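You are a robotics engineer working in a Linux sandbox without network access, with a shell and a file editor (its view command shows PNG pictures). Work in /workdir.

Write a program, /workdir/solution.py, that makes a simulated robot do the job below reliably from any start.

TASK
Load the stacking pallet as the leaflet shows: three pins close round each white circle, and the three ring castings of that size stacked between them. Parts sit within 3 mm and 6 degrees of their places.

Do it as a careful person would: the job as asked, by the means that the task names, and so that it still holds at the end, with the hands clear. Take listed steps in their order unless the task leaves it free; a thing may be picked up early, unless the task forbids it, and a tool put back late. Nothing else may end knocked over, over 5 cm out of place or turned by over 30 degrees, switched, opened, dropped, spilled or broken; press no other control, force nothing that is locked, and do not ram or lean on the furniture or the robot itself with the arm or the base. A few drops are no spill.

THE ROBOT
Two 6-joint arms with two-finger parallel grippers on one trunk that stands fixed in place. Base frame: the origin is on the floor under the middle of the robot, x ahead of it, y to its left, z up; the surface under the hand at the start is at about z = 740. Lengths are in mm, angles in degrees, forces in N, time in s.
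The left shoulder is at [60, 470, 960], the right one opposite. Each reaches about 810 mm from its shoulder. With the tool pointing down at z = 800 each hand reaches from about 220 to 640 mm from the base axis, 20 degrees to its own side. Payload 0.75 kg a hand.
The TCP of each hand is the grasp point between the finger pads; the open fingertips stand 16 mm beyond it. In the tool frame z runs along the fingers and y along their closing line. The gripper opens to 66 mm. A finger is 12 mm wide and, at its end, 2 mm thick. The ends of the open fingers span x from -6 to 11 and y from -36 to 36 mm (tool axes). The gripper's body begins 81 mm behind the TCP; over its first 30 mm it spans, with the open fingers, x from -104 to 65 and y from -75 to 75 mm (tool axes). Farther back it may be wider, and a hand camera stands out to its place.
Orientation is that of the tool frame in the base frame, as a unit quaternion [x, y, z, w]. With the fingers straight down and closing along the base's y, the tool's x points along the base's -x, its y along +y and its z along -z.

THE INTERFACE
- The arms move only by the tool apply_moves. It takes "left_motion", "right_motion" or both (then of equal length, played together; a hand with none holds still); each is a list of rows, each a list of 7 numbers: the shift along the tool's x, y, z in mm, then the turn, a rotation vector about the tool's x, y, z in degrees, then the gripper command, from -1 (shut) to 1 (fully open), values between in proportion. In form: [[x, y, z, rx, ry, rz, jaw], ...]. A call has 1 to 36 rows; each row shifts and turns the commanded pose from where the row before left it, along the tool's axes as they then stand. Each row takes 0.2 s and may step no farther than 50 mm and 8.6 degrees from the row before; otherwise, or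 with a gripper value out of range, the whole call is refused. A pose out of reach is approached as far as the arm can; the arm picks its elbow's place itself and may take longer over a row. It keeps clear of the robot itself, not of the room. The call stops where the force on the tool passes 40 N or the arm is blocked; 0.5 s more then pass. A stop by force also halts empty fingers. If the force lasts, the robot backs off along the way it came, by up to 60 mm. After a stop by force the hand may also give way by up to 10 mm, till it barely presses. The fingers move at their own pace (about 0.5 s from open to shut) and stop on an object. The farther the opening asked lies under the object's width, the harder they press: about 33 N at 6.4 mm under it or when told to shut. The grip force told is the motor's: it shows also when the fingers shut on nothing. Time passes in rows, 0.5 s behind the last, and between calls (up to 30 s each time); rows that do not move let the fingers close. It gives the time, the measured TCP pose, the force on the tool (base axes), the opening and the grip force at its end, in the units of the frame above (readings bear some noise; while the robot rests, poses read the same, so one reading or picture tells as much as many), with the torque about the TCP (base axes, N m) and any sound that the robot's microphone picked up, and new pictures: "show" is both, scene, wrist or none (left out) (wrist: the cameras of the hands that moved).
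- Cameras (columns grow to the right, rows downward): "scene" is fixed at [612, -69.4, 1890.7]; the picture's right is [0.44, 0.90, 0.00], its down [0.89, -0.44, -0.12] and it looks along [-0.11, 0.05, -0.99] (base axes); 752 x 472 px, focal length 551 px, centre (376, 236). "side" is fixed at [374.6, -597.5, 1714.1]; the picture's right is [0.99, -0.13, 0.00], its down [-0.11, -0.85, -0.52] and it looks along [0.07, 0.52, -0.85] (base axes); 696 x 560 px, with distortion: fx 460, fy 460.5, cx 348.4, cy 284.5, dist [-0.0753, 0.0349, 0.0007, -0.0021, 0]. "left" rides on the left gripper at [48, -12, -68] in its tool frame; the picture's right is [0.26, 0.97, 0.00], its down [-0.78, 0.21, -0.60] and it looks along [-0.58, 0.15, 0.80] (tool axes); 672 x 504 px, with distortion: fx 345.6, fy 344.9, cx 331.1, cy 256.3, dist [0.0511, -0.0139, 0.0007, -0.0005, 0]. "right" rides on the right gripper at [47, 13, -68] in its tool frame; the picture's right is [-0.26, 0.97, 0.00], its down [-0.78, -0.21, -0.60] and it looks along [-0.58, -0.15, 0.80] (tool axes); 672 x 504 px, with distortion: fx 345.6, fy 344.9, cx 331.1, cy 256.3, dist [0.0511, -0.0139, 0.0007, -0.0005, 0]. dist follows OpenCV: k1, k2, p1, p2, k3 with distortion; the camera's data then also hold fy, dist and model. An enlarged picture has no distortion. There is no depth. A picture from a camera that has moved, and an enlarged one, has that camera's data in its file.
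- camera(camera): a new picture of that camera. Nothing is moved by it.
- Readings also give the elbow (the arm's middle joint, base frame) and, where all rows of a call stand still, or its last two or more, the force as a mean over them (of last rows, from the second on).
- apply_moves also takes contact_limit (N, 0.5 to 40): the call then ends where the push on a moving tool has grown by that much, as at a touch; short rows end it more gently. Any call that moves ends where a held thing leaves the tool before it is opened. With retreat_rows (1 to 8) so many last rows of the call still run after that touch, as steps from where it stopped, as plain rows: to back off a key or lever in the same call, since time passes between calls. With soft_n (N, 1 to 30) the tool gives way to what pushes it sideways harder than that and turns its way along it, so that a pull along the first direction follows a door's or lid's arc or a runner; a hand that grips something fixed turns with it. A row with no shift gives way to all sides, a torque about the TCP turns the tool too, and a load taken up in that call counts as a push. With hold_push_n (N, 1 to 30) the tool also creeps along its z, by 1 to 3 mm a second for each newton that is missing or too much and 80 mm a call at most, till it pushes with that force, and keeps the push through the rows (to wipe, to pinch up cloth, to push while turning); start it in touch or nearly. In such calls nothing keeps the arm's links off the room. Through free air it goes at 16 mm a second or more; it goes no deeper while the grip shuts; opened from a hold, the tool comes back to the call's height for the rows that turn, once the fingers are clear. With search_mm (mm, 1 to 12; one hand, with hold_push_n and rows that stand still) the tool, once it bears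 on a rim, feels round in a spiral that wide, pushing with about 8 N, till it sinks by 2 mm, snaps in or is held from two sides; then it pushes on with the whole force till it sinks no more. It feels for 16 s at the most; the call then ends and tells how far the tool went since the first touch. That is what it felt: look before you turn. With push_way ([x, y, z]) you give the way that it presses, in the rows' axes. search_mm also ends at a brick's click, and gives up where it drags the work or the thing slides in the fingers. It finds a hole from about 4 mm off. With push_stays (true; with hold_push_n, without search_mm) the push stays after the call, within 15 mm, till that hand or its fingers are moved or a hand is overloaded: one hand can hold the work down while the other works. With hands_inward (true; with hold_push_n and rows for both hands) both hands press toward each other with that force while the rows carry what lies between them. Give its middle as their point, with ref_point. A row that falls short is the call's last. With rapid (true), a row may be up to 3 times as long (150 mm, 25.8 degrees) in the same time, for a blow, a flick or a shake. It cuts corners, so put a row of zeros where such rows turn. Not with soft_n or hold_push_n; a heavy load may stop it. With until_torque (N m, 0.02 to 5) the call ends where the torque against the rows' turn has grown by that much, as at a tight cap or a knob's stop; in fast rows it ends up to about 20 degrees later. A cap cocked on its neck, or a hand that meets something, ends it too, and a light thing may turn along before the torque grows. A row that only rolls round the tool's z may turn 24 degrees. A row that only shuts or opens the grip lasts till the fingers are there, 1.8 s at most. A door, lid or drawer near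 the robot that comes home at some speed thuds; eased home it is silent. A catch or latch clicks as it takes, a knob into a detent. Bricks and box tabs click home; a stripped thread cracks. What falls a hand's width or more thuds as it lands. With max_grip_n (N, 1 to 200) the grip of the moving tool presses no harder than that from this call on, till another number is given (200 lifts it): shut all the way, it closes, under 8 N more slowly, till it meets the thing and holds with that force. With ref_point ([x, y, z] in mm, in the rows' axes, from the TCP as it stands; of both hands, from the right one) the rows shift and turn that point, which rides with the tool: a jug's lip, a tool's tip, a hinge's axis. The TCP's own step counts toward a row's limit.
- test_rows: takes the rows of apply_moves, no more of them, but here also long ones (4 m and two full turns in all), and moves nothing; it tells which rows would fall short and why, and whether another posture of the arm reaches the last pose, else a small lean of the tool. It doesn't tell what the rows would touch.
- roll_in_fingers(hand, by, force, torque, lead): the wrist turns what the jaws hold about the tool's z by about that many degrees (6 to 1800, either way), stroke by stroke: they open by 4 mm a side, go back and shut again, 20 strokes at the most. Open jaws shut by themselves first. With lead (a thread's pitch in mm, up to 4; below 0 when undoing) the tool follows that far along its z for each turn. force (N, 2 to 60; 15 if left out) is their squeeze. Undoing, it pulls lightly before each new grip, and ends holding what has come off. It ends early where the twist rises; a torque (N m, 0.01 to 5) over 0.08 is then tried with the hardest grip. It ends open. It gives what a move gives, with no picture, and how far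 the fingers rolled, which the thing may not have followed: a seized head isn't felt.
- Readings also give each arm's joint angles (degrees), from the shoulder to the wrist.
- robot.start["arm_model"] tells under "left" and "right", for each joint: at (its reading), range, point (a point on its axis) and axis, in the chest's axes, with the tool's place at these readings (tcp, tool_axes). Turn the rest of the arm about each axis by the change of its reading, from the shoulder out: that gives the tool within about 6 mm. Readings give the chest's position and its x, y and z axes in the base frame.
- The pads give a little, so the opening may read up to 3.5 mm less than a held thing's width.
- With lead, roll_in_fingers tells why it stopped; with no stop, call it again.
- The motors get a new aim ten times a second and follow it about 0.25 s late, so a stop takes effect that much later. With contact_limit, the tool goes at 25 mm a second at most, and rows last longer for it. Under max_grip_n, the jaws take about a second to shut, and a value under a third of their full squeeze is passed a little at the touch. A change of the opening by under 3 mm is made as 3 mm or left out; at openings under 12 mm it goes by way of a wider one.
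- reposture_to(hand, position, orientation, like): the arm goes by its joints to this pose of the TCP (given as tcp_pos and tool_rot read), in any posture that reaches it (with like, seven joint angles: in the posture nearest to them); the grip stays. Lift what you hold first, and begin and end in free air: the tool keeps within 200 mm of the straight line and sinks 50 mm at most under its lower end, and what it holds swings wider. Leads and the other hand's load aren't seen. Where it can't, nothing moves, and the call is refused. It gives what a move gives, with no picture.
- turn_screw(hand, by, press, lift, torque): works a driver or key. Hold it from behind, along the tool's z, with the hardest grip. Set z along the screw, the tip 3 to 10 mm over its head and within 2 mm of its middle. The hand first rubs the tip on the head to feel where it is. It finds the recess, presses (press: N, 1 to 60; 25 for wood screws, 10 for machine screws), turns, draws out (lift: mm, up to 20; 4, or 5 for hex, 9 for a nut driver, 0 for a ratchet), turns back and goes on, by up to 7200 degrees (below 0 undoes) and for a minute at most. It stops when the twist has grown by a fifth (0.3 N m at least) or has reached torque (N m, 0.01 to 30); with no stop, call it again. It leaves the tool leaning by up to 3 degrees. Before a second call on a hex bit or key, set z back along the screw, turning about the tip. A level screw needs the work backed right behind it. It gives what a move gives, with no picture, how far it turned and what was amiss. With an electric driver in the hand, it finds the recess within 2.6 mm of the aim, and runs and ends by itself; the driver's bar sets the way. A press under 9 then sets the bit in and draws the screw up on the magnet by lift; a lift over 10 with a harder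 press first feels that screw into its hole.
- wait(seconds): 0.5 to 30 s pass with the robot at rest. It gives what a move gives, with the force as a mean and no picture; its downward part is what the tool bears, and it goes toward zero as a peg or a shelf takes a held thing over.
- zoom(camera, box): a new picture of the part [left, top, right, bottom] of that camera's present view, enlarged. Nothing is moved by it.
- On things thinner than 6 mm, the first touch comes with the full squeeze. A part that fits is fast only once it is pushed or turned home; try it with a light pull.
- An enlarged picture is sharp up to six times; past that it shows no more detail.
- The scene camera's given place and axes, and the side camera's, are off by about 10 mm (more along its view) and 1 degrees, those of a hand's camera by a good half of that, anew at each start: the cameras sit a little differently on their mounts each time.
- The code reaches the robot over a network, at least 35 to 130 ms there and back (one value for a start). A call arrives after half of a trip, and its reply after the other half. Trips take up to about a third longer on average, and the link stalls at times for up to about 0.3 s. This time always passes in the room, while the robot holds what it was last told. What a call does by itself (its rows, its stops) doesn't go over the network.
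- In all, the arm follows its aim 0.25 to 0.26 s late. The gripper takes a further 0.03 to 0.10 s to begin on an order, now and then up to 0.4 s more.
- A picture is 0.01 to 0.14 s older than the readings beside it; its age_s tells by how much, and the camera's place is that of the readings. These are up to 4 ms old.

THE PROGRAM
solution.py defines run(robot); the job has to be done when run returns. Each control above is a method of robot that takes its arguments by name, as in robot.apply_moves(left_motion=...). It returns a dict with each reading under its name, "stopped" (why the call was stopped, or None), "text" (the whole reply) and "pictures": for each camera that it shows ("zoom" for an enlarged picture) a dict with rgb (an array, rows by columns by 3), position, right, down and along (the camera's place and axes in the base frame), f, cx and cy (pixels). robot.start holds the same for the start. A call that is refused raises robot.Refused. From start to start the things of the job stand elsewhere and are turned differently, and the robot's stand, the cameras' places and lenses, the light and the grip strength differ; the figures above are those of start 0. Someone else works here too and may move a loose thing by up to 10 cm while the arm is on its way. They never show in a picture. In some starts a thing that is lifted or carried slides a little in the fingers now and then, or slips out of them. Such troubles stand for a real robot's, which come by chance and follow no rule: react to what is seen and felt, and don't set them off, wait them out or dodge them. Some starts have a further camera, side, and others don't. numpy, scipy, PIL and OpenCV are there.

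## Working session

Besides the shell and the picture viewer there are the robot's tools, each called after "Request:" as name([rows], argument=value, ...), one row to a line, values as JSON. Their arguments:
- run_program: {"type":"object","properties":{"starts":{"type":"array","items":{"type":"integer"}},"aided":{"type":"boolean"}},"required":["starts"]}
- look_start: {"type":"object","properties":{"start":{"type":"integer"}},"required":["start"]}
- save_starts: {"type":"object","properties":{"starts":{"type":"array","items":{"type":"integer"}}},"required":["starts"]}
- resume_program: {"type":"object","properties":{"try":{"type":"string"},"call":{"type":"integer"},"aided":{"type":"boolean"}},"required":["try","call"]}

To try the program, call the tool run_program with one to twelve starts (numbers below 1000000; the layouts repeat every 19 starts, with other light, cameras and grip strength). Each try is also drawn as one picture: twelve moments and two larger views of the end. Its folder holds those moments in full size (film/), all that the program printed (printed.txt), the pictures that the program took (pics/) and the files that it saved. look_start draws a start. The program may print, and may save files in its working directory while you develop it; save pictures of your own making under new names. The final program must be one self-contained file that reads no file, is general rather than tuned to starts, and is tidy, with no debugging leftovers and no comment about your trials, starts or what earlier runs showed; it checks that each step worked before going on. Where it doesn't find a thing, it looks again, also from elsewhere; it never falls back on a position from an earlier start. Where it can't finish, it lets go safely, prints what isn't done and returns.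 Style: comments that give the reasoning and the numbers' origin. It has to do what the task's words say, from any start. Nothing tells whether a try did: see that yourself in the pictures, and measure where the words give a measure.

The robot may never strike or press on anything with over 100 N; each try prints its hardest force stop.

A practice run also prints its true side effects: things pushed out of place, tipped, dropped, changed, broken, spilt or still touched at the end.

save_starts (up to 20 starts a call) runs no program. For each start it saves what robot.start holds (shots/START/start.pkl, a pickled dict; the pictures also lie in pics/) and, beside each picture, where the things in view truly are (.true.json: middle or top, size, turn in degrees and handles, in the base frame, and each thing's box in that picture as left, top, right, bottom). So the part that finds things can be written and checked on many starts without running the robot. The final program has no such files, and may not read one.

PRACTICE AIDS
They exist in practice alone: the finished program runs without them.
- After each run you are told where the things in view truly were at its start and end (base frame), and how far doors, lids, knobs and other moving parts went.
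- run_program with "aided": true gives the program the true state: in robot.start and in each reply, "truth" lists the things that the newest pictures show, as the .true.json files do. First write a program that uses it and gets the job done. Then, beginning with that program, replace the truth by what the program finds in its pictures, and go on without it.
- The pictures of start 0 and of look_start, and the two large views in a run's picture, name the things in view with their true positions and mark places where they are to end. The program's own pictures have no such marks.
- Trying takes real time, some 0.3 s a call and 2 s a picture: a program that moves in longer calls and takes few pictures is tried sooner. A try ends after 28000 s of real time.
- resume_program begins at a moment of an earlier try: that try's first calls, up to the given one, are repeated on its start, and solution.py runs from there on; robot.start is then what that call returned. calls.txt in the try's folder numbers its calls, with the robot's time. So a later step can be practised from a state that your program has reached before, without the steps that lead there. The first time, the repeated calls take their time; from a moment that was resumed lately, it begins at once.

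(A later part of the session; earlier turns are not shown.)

View /workdir/v/a.png

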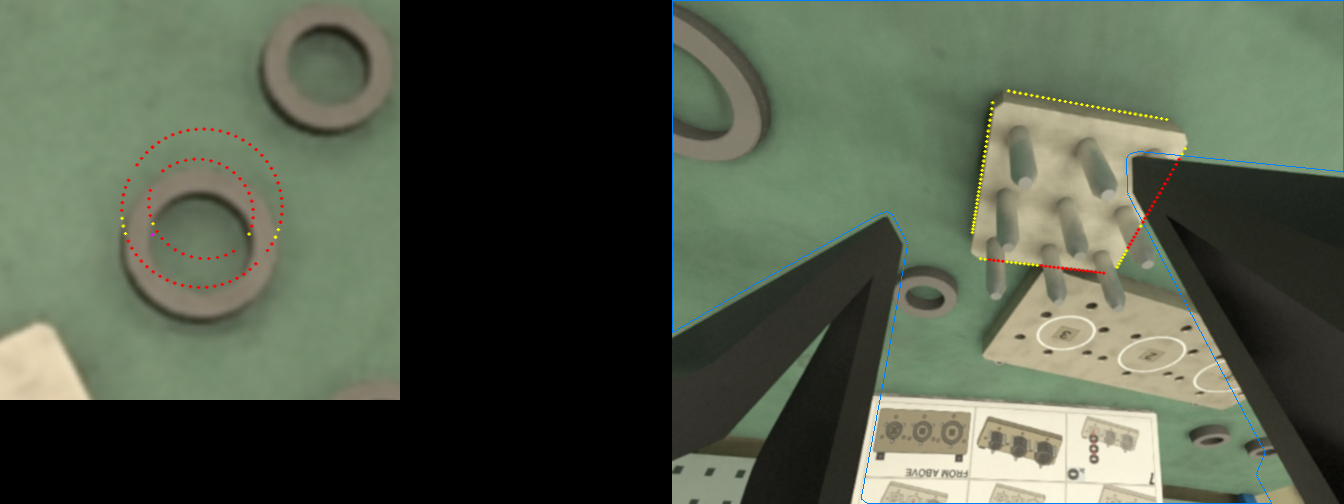

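```bash
cd /workdir; ls; wc -l *.py; cat vis.py
```

```text
arm.py
arm0.py
dev.py
devhook.py
exp.py
pics
runs
shots
solution.py
start0
v
vis.py
  266 arm.py
   33 arm0.py
   49 dev.py
   16 devhook.py
   71 exp.py
  895 solution.py
  542 vis.py
 1872 total
from collections import namedtuple

import cv2
import numpy as np
from scipy.spatial.transform import Rotation

# ----------------------------------------------------------------------------
# Geometry. Lengths are mm, poses are 4 x 4 matrices.
# ----------------------------------------------------------------------------

X, Y, Z = np.eye(3)


def rot(vector):
    return cv2.Rodrigues(np.asarray(vector, float))[0]


def rotvec(matrix):
    return Rotation.from_matrix(matrix).as_rotvec()


def pose(R, p):
    T = np.eye(4)
    T[:3, :3], T[:3, 3] = R, p
    return T


def shift(p):
    return pose(np.eye(3), p)


def flat_pose(x, y, z, yaw=0.0):
    return pose(rot(Z * yaw), [x, y, z])


def twist(x):
    return pose(rot(x[:3]), x[3:])


def inv(T):
    return pose(T[:3, :3].T, -T[:3, :3].T @ T[:3, 3])


def apply(T, points):
    return np.asarray(points, float) @ T[:3, :3].T + T[:3, 3]


def norm(v):
    return np.linalg.norm(v, axis=-1)


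def wrap(angle):
    return (angle + np.pi) % (2 * np.pi) - np.pi


def turn_onto(a, b):
    """The smallest rotation that takes unit vector a to unit vector b."""
    axis = np.cross(a, b)
    return rot(axis / max(norm(axis), 1e-12) * np.arctan2(norm(axis), a @ b))


def difference(A, B):
    """The small turn and shift, in A's frame, that lead from pose A to pose B."""
    D = inv(A) @ B
    return np.r_[rotvec(D[:3, :3]), D[:3, 3]]


def adjoint(T):
    """Carries a small turn and shift from the frame T into the frame that T is given in."""
    R, p = T[:3, :3], T[:3, 3]
    return np.block([[R, np.zeros((3, 3))], [np.cross(p, R.T).T, R]])


def spread(degrees, mm):
    """A pose's covariance from its standard errors, one for all axes or one for each."""
    return np.diag(np.r_[np.radians(degrees) * np.ones(3), mm * np.ones(3)] ** 2)


def carried(T, covariance):
    return adjoint(T) @ covariance @ adjoint(T).T


def around(radius, degrees):
    a = np.radians(np.asarray(degrees, float))
    return np.stack([radius * np.cos(a), radius * np.sin(a), 0 * a], -1)


# ----------------------------------------------------------------------------
# The parts' shapes, measured in enlarged pictures. Every part's frame has its
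# origin in the middle of its top face, with z up.
# ----------------------------------------------------------------------------

TABLE_Z = 740.0

RING_R = (42.0, 36.0, 30.0)  # large, medium, small: circles 1, 2, 3
RING_WALL, RING_H = 12.0, 16.0

# Pallet: y runs from circle 3 to circle 1. Six holes lie round each circle; the
# three close ones take the pins and leave a ring 1.2 mm of play.
PALLET_H = 22.0
PALLET_BOX = np.array([[-75.0, -173.0], [75.0, 186.0]])
CIRCLES = np.array([[0.0, 118.0, 0.0], [0.0, 0.0, 0.0], [0.0, -109.0, 0.0]])
PIN_HOLES = np.array([c + around(r + 8.2, [0, 120, -120]) for c, r in zip(CIRCLES, RING_R)])
SPARE_HOLES = np.array([c + around(r + 17.2, [180, 60, -60]) for c, r in zip(CIRCLES, RING_R)])
HOLES = np.concatenate([PIN_HOLES.reshape(-1, 3), SPARE_HOLES.reshape(-1, 3)])
HOLE_R = 6.15  # outer edge of the chamfer
LINE_WIDTH = 2.5  # the white circle; its outer edge is the ring's

# The block that holds the pins in a 3 x 3 grid.
BLOCK_HALF, BLOCK_H = 62.0, 22.0
BLOCK_HOLES = np.array([[x, y, 0.0] for x in (-44, 0, 44) for y in (-44, 0, 44)])

PIN_R, PIN_LENGTH, PIN_ABOVE = 7.0, 71.0, 55.0  # PIN_ABOVE: what stands out of a hole
PIN_TOP_R, PIN_CONE, SPIGOT_R = 3.6, 8.0, 5.0

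# Three straight edges that outline a finger for the hand's camera: tool frame,
# with y counted from the gripping face.
FINGER_EDGES = np.array([[[8.82, 1.81, 16], [16.15, 17.26, -20]],
                         [[-0.97, 0.0, 16], [8.82, 0.0, 16]],
                         [[-13.82, 3.44, -20], [-0.97, 0.0, 16]]])


# ----------------------------------------------------------------------------
# Pictures, and laying a part's outline over one.
# ----------------------------------------------------------------------------

class Picture:
    def __init__(self, data):
        rgb = cv2.GaussianBlur(np.asarray(data["rgb"], np.float32), (0, 0), 0.7)
        self.rgb = rgb
        # Logarithms and ratios, so that shade and exposure matter little.
        self.light = np.log(rgb.mean(2) + 10)
        self.green = np.log(rgb[..., 1] + 10) - np.log(rgb[..., 0] + 10)
        self.size = np.array(self.light.shape[::-1])
        self.f = np.array([data["f"], data.get("fy", data["f"])], float)
        self.c = np.array([data["cx"], data["cy"]], float) - 0.5
        self.dist = np.array(data.get("dist", np.zeros(5)), float)
        axes = np.column_stack([data["right"], data["down"], data["along"]])
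        self.pose = pose(Rotation.from_matrix(axes).as_matrix(), data["position"])
        self.free = np.ones(self.light.shape, np.uint8)  # 0 where something is known to be in the way

    def project(self, points):
        depth = np.maximum(points[..., 2], 1e-3)
        x, y = np.clip(points[..., 0] / depth, -3, 3), np.clip(points[..., 1] / depth, -3, 3)
        k1, k2, p1, p2 = self.dist[:4]
        r2 = np.minimum(x * x + y * y, 2.0)
        k = 1 + k1 * r2 + k2 * r2 * r2
        u = x * k + 2 * p1 * x * y + p2 * (r2 + 2 * x * x)
        v = y * k + 2 * p2 * x * y + p1 * (r2 + 2 * y * y)
        return np.where(points[..., 2:] > 1, np.stack([u, v], -1) * self.f + self.c, -999.0)

    def rays(self, pixels):
        K = np.array([[self.f[0], 0, self.c[0]], [0, self.f[1], self.c[1]], [0, 0, 1]])
        xy = cv2.undistortPoints(np.asarray(pixels, float).reshape(-1, 1, 2), K, self.dist)[:, 0]
        rays = np.column_stack([xy, np.ones(len(xy))])
        return rays / norm(rays)[:, None]

    def visible(self, pixels, margin=3):
        inside = np.all((pixels >= margin) & (pixels <= self.size - 1 - margin), axis=-1)
        at = np.clip(np.round(pixels), 0, self.size - 1).astype(int)
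        return inside & (self.free[at[..., 1], at[..., 0]] > 0)

    def hide(self, points, grow=4):
        """Rule out what the hull of these points (camera frame) covers."""
        points = points[points[:, 2] > 5]
        if len(points) > 2:
            hull = cv2.convexHull(np.round(self.project(points)).astype(np.int32))
            cv2.fillConvexPoly(self.free, hull, 0)
            cv2.polylines(self.free, [hull], True, 0, 2 * grow)

    def sample(self, image, pixels):
        pixels = pixels.astype(np.float32)
        return cv2.remap(image, pixels[..., 0], pixels[..., 1], cv2.INTER_LINEAR, borderMode=cv2.BORDER_REPLICATE)

    def plan_view(self, T, xs, ys):
        """The pixels that show a grid on the plane z = 0 of the frame T (to camera), and which are seen."""
        grid = np.stack([*np.meshgrid(xs, ys, indexing="ij"), np.zeros((len(xs), len(ys)))], -1)
        pixels = self.project(apply(T, grid))
        return pixels, self.visible(pixels, 1)


# An outline is three arrays: points, the direction out of the part at each, and the direction along the edge.

def circle_outline(centre, radius, n):
    degrees = (np.arange(n) + 0.5) * 360 / n
    return np.asarray(centre) + around(radius, degrees), around(1, degrees), around(1, degrees + 90)


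def line_outline(a, b, out, n):
    a, b = np.asarray(a, float), np.asarray(b, float)
    points = a + np.outer((np.arange(n) + 1) / (n + 1), b - a)
    return points, np.tile(np.asarray(out, float), (n, 1)), np.tile((b - a) / norm(b - a), (n, 1))


def join(parts):
    return [np.concatenate(x) for x in zip(*parts)]


def select(outline, keep):
    return [x[keep] for x in outline]


def outline_pixels(pic, T, outline):
    """Where the outline lies in the picture, its outward normals there, and the pixels per mm across it."""
    points, out, along = outline
    uv = pic.project(apply(T, points))
    t = pic.project(apply(T, points + 0.1 * along)) - uv
    normals = np.stack([t[:, 1], -t[:, 0]], 1) / np.maximum(norm(t), 1e-9)[:, None]
    per_mm = np.sum((pic.project(apply(T, points + 0.1 * out)) - uv) * normals, 1) * 10
    return uv, normals * np.where(per_mm < 0, -1, 1)[:, None], np.abs(per_mm)


def search_across(pic, T, outline, reach, response, least, weight=1.0):
    """Look up to `reach` pixels to both sides of each point for the peak of response(read, per_mm).

    read(image, d) gives the image d pixels outward of every place looked at.
    Returns the points, the pixels found, the normals and weights (0: nothing found).
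    """
    uv, normals, per_mm = outline_pixels(pic, T, outline)
    if len(uv) == 0:
        return outline[0], uv, normals, np.zeros(0)
    offsets = np.arange(-reach, reach + 0.1, 0.5)

    def read(image, d):
        return pic.sample(image, uv[:, None] + normals[:, None] * (offsets + d)[..., None])

    values = response(read, per_mm[:, None])
    values = values * pic.visible(uv[:, None] + normals[:, None] * offsets[:, None])
    k = np.clip(values.argmax(1), 1, len(offsets) - 2)
    a, b, c = (values[np.arange(len(k)), k + j] for j in (-1, 0, 1))
    at = offsets[k] + 0.5 * np.clip(0.5 * (a - c) / np.minimum(a - 2 * b + c, -1e-9), -0.5, 0.5)
    found = (b >= np.maximum(a, c)) & (b > least) & (a != 0) & (c != 0) & pic.visible(uv)
    return outline[0], uv + normals * at[:, None], normals, found * weight


def rise(image):
    """The response to an edge where the image is higher outside the part."""
    return lambda read, per_mm: read(image, 1.0) - read(image, -1.0)


def solve_pose(pic, T, matches, prior, doubt, scale, rounds=4):
    """The pose (part to camera) that lays points on their pixels, held toward `prior`.

    doubt: covariance of the prior (three angles, three lengths, in the part's frame).
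    Misses beyond `scale` pixels count little. Returns the pose, each point's miss and the pose's covariance.
    """
    points, found, normals, weight = matches
    stiffness = np.linalg.inv(doubt)

    def misses(U):
        return np.sum((pic.project(apply(U, points)) - found) * normals, 1)

    for _ in range(rounds):
        r = misses(T)
        J = np.column_stack([(misses(T @ twist(s)) - r) / s.sum() for s in np.diag([1e-4] * 3 + [1e-2] * 3)])
        w = weight / (1 + (r / scale) ** 2) ** 2
        covariance = np.linalg.inv(J.T @ (J * w[:, None]) + stiffness)
        T = T @ twist(-covariance @ (J.T @ (w * r) + stiffness @ difference(prior, T)))
    return T, misses(T), covariance


Fit = namedtuple("Fit", "pose hits share covariance")


def fit_outline(pic, T, search, prior, doubt, reaches):
    """Search and solve in turns with a shrinking reach; count the points in sight that end on an edge."""
    for reach in reaches:
        matches = search(T, reach)
        T, r, covariance = solve_pose(pic, T, matches, prior, doubt, reach / 3)
    pic.last = (T, matches, r)  # DEV
    hits = int(np.sum((matches[3] > 0) & (np.abs(r) < 1.2)))
    return Fit(T, hits, hits / max(pic.visible(pic.project(apply(T, matches[0]))).sum(), 1), covariance)


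# ----------------------------------------------------------------------------
# The fingers
# ----------------------------------------------------------------------------

def finger_outline(opening):
    lines = []
    for side in (1, -1):
        for edge, out, n in zip(FINGER_EDGES, (Y + Z, -Y, -Y), (16, 6, 16)):
            a, b = (edge + Y * opening / 2) * [1, side, 1]
            lines.append(line_outline(a, b, out * [1, side, 1], n))
    return join(lines)


def find_fingers(pic, opening, given):
    """Where the tool truly is for the hand's camera, from the black fingers' outline."""
    outline = finger_outline(opening)
    normals = outline_pixels(pic, given, outline)[1]
    # The mount is off by some 4 mm, and by more along the view: search four times as far.
    grid = np.stack(np.meshgrid(np.arange(-16, 16.1), np.arange(-16, 16.1), np.arange(-26, 26.1, 2)), -1).reshape(-1, 3)
    uv = pic.project(apply(given, outline[0])[None] + grid[:, None])
    step = pic.sample(pic.light, uv + 4 * normals) - pic.sample(pic.light, uv - 4 * normals)
    score = np.clip(step, -0.2, 0.5).sum(1)
    T = shift(grid[score >= score.max() - 0.5].mean(0)) @ given
    gray = np.exp(pic.light)
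    return fit_outline(pic, T, lambda T, reach: search_across(pic, T, outline, reach, rise(gray), 8.0),
                       given, carried(inv(given), spread(0.7, 10.0)), (12, 6, 3))


def finger_shape(opening, side, heights=(16, -20, -45)):
    """Corners of a finger's cross-sections (tool frame). It is a wedge that stops growing 61 mm from its end."""
    corners = []
    for z in heights:
        run = min(16 - z, 61) / 36
        for x in (8.8 + 7.4 * run, -1.0 - 12.9 * run):
            corners += [[x, side * (opening / 2 + y), z] for y in (3.0 * run, min(1.8 + 15.5 * run, 27))]
    return np.array(corners)


def hide_fingers(pic, eye, opening):
    for side in (1, -1):
        pic.hide(apply(eye, finger_shape(opening, side)))
        pic.hide(apply(eye, [[x, side * (opening / 2 + y), z] for x in (-25, 28) for y in (3, 28) for z in (-42, -55)]))


# ----------------------------------------------------------------------------
# The pallet
# ----------------------------------------------------------------------------

def best_placing(image, stamps):
    """Slide each stamp (odd size) over the image: (score, row, column, stamp number) of the best fit."""
    best = (-np.inf,)
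    for n, stamp in enumerate(stamps):
        score = cv2.filter2D(image, -1, stamp.astype(np.float32), borderType=cv2.BORDER_CONSTANT)
        i, j = np.unravel_index(score.argmax(), score.shape)
        best = max(best, (score[i, j], i, j, n))
    return best


def find_pallet(pic, camera):
    """The pallet's pose from a far view, by the pattern of its dark holes; None if it isn't seen."""
    step, z = 2.0, TABLE_Z + PALLET_H
    xs, ys = np.arange(230, 850, step), np.arange(-560, 560, step)
    pixels, seen = pic.plan_view(inv(camera) @ shift(Z * z), xs, ys)
    light = pic.sample(pic.light, pixels)
    filled = cv2.morphologyEx(light, cv2.MORPH_CLOSE, cv2.getStructuringElement(cv2.MORPH_ELLIPSE, (9, 9)))
    dark = np.clip(cv2.GaussianBlur(filled - light, (0, 0), 1.5), 0, 0.45) / 0.45 * seen
    n = 95  # cells: room for the hole farthest from the middle
    dark = np.pad(dark, n).astype(np.float32)
    best = (0,)
    for yaw in np.radians(np.arange(-180, 180, 1.5)):
        cells = np.round(apply(flat_pose(0, 0, 0, yaw), HOLES)[:, :2] / step).astype(int) + n
        score = sum(dark[i:i + len(xs), j:j + len(ys)] for i, j in cells)
        # Of placings that score alike, take the one amid them.
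        i, j = np.unravel_index(cv2.GaussianBlur(score, (0, 0), 1.0).argmax(), score.shape)
        best = max(best, (score[i - 1:i + 2, j - 1:j + 2].sum() / 9, xs[i], ys[j], yaw))
    return flat_pose(best[1], best[2], z, best[3]) if best[0] > 0.55 * len(HOLES) else None


def dark_spots(pic):
    """Middles and lengths (pixels) of the dark ellipses in a picture."""
    half = cv2.resize(pic.light, None, fx=0.5, fy=0.5, interpolation=cv2.INTER_AREA)
    filled = cv2.morphologyEx(half, cv2.MORPH_CLOSE, cv2.getStructuringElement(cv2.MORPH_ELLIPSE, (31, 31)))
    depth = cv2.resize(filled, tuple(pic.size)) - pic.light
    spots = []
    for level in (0.35, 0.6):
        for contour in cv2.findContours((depth > level).astype(np.uint8), cv2.RETR_LIST, cv2.CHAIN_APPROX_NONE)[0]:
            if len(contour) >= 10:
                centre, axes, _ = cv2.fitEllipse(contour)
                round_enough = cv2.contourArea(contour) > 0.85 * np.pi / 4 * axes[0] * axes[1] and axes[0] > 0.2 * axes[1]
                if round_enough and all(norm(np.subtract(centre, s[:2])) > s[2] / 2 for s in spots):
                    spots.append([*centre, axes[1]])
    return np.array(spots).reshape(-1, 3)


def match_holes(pic, prior, doubt, holes):
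    """Try each dark spot as each hole near it; return the pose that explains most spots, or None."""
    spots = dark_spots(pic)
    if len(spots) < 3:
        return None
    best, best_score = None, 2.0
    expected = apply(prior, holes)
    rays = pic.rays(spots[:, :2])
    both_ways = np.tile(np.eye(2), (len(holes), 1))
    for hole, point in zip(holes, expected):
        if not pic.visible(pic.project(point), -40):
            continue
        way = point / norm(point)
        gate = (5 + 2.5 * np.sqrt(np.trace(carried(shift(-hole), doubt)[3:, 3:]))) / norm(point)
        for ray in rays[rays @ way > np.cos(gate)]:
            T = pose(turn_onto(way, ray), 0) @ prior
            for reach in (9.0, 6.0, 3.0):
                points = apply(T, holes)
                per_mm = pic.f[0] / np.maximum(points[:, 2], 1)
                gap = norm(pic.project(points)[:, None] - spots[:, :2]) / per_mm[:, None]
                gap[np.abs(np.log(spots[:, 2] / (2 * HOLE_R * per_mm[:, None]))) > 0.6] = np.inf
                near = gap.min(1) < reach
                if near.sum() < 3:
                    break
                matches = (np.repeat(holes, 2, 0), np.repeat(spots[gap.argmin(1), :2], 2, 0), both_ways, np.repeat(near / 2, 2))
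                T, r, _ = solve_pose(pic, T, matches, prior, doubt, 3 * reach, rounds=2)
            else:
                d = difference(prior, T)
                score = np.sum(near / (1 + (norm(r.reshape(-1, 2)) / per_mm) ** 2)) - 0.05 * d @ np.linalg.solve(doubt, d)
                if score > best_score:
                    best, best_score = T, score
    return best


def white_line(pic):
    def response(read, per_mm):
        half = LINE_WIDTH / 2 * per_mm + 1.0
        middle = (read(pic.light, 0.0) + read(pic.light, half / 2) + read(pic.light, -half / 2)) / 3
        a, b = read(pic.light, half + 1), read(pic.light, -half - 1)
        return middle - (a + b) / 2 - 0.5 * np.maximum(np.abs(a - b) - 0.06, 0) * 2
    return response


def fit_pallet(pic, T, prior, doubt, holes, reaches=(6, 3, 2)):
    """Refine the pallet's pose (to camera) on its white circles and the rims of these holes."""
    circles = join([circle_outline(c, r - LINE_WIDTH / 2, 72) for c, r in zip(CIRCLES, RING_R)])
    rims = join([circle_outline(h, HOLE_R, 20) for h in holes])
    # The far half of a chamfer faces the camera and may be as light as the top: there the dark begins 1 mm lower and farther in.
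    sight = rims[0] - inv(T)[:3, 3]
    facing = np.sum(sight * rims[1], 1) / norm(sight)
    rims[0] = rims[0] - np.outer(facing > 0, Z) - rims[1] * (facing > 0)[:, None]
    weight = np.where(facing < -0.15, 0.5, 0.1)

    def search(T, reach):
        return join([search_across(pic, T, circles, reach, white_line(pic), 0.03),
                     search_across(pic, T, rims, reach, rise(pic.light), 0.12, weight)])

    return fit_outline(pic, T, search, prior, doubt, reaches)


# ----------------------------------------------------------------------------
# Loose things on the green mat
# ----------------------------------------------------------------------------

def mat_map(pic, pixels, seen):
    """+1 where the plan view shows something other than the mat, -1 on the mat, 0 where unseen."""
    green = pic.sample(pic.green, pixels)
    # The mat is the greenest thing about, by 0.25 to 0.45; its level changes with the light, so take it from nearby.
    smooth = cv2.blur(np.where(seen, green, -1).astype(np.float32), (5, 5))
    mat = cv2.blur(cv2.dilate(smooth, np.ones((71, 71), np.uint8)), (21, 21))
    return (np.clip((mat - 0.19 - green) / 0.07, -1, 1) * seen).astype(np.float32)


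def stamp_grid(half, step):
    line = np.arange(-int(half / step), int(half / step) + 1) * step
    return np.stack(np.meshgrid(line, line, indexing="ij"), -1)


def block_outline(eye_point):
    """The block's edges against the mat as seen from this point: the foot of a side that shows, else its top."""
    lines = []
    for out in around(1, [0, 90, 180, 270]):
        along = np.cross(Z, out) * (BLOCK_HALF - 5)
        middle = out * BLOCK_HALF - Z * BLOCK_H * (eye_point @ out > BLOCK_HALF)
        lines.append(line_outline(middle - along, middle + along, out, 30))
    return join(lines)


def find_block(pic, camera, centre, reach, pallet):
    """The block's rough pose within `reach` of centre, as a wooden square with mat round it; and how well it fits."""
    step, z = 2.0, TABLE_Z + BLOCK_H / 2
    xs, ys = (np.arange(c - reach - 90, c + reach + 90, step) for c in centre[:2])
    pixels, seen = pic.plan_view(inv(camera) @ shift(Z * z), xs, ys)
    grid = np.stack([*np.meshgrid(xs, ys, indexing="ij"), np.full(seen.shape, z)], -1)
    seen = seen & (box_gap(apply(inv(pallet), grid)[..., :2], PALLET_BOX) > 8)
    other = mat_map(pic, pixels, seen)
    # The robot and its plate aren't green either, but they are darker than the mat.
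    light = pic.sample(pic.light, pixels)
    if np.any(other < 0):
        other[(other > 0) & (light < np.median(light[other < 0]) - 0.25)] = 0
    yaws = np.radians(np.arange(-45, 45, 2.0))
    stamps = []
    for yaw in yaws:
        d = np.abs(stamp_grid(116, step) @ rot(Z * yaw)[:2, :2]).max(-1) - BLOCK_HALF
        stamps.append(np.where(d < 0, np.where(d > -20, 1.0, 0.3), -1.0 * (d < 18)))
    score, i, j, n = best_placing(other, stamps)
    return flat_pose(xs[i], ys[j], TABLE_Z + BLOCK_H, yaws[n]), score / np.abs(stamps[n]).sum()


def box_gap(xy, box):
    return norm(np.maximum(np.maximum(box[0] - xy, xy - box[1]), 0))


def fit_block(pic, T, prior, doubt, reaches):
    def search(T, reach):
        return search_across(pic, T, block_outline(inv(T)[:3, 3]), reach, rise(pic.green), 0.06)

    return fit_outline(pic, T, search, prior, doubt, reaches)


def ring_outline(size, eye_point, n=60):
    """A ring's edges against what lies behind it, as seen from this point of its frame."""
    radius = RING_R[size]
    outer = list(circle_outline([0, 0, 0], radius, n))
    outer[0] = outer[0] - np.outer(np.sum((eye_point - outer[0]) * outer[1], 1) > 0, Z * RING_H)
    inner = list(circle_outline([0, 0, 0], radius - RING_WALL, n * 2 // 3))
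    inner[1] = -inner[1]
    low = np.sum((eye_point - inner[0]) * inner[1], 1) > 0
    inner[0] = inner[0] - np.outer(low, Z * RING_H)
    # An edge of the bore counts only where the line of sight passes the bore's other end too.
    sight = inner[0] - eye_point
    other_end = eye_point + sight * ((np.where(low, 0, -RING_H) - eye_point[2]) / sight[:, 2])[:, None]
    return join([outer, select(inner, norm(other_end[:, :2]) < radius - RING_WALL - 1)])


def fit_ring(pic, T, size, prior, doubt, reaches, image=None, least=0.06):
    """Refine a ring's pose (to camera)."""
    def search(T, reach):
        return search_across(pic, T, ring_outline(size, inv(T)[:3, 3]), reach, rise(pic.green if image is None else image), least)

    return fit_outline(pic, T, search, prior, doubt, reaches)


def ring_candidates(pic, camera, xs, ys, size):
    """Places where a ring of this size may lie, the likeliest first."""
    step, radius = xs[1] - xs[0], RING_R[size]
    pixels, seen = pic.plan_view(inv(camera) @ shift(Z * (TABLE_Z + RING_H / 2)), xs, ys)
    d = norm(stamp_grid(radius + 18, step))
    zones = [np.abs(d - radius + RING_WALL / 2) < 5, d < radius - RING_WALL - 7, np.abs(d - radius - 11) < 5]
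    stamp = sum(zone * share / zone.sum() for zone, share in zip(zones, (0.5, -0.25, -0.25)))
    score = cv2.filter2D(mat_map(pic, pixels, seen), -1, stamp.astype(np.float32), borderType=cv2.BORDER_CONSTANT)
    peak = np.argwhere((score >= cv2.dilate(score, np.ones((15, 15), np.uint8))) & (score > 0.3))
    found = []
    for i, j in sorted(peak.tolist(), key=lambda ij: -score[ij[0], ij[1]]):
        if all(np.hypot(xs[i] - T[0, 3], ys[j] - T[1, 3]) > 20 for T in found):
            found.append(flat_pose(xs[i], ys[j], TABLE_Z + RING_H))
    return found


def find_rings(pic, camera):
    """All rings that lie on the mat in a far view, as (size, middle of the top face)."""
    xs, ys = np.arange(200, 950, 2.0), np.arange(-750, 750, 2.0)
    fits = []
    for size in range(3):
        for guess in ring_candidates(pic, camera, xs, ys, size):
            prior = inv(camera) @ guess
            fit = fit_ring(pic, prior, size, prior, spread(0.05, np.array([5, 5, 1])), (3, 2, 1.5))
            if fit.share > 0.7 and fit.hits > 45:
                fits.append((fit.share, size, (camera @ fit.pose)[:3, 3]))
    rings = []
    for _, size, p in sorted(fits, key=lambda fit: -fit[0]):
        if all(norm(p - q) > 40 for _, q in rings):
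            rings.append((size, p))
    return rings
```

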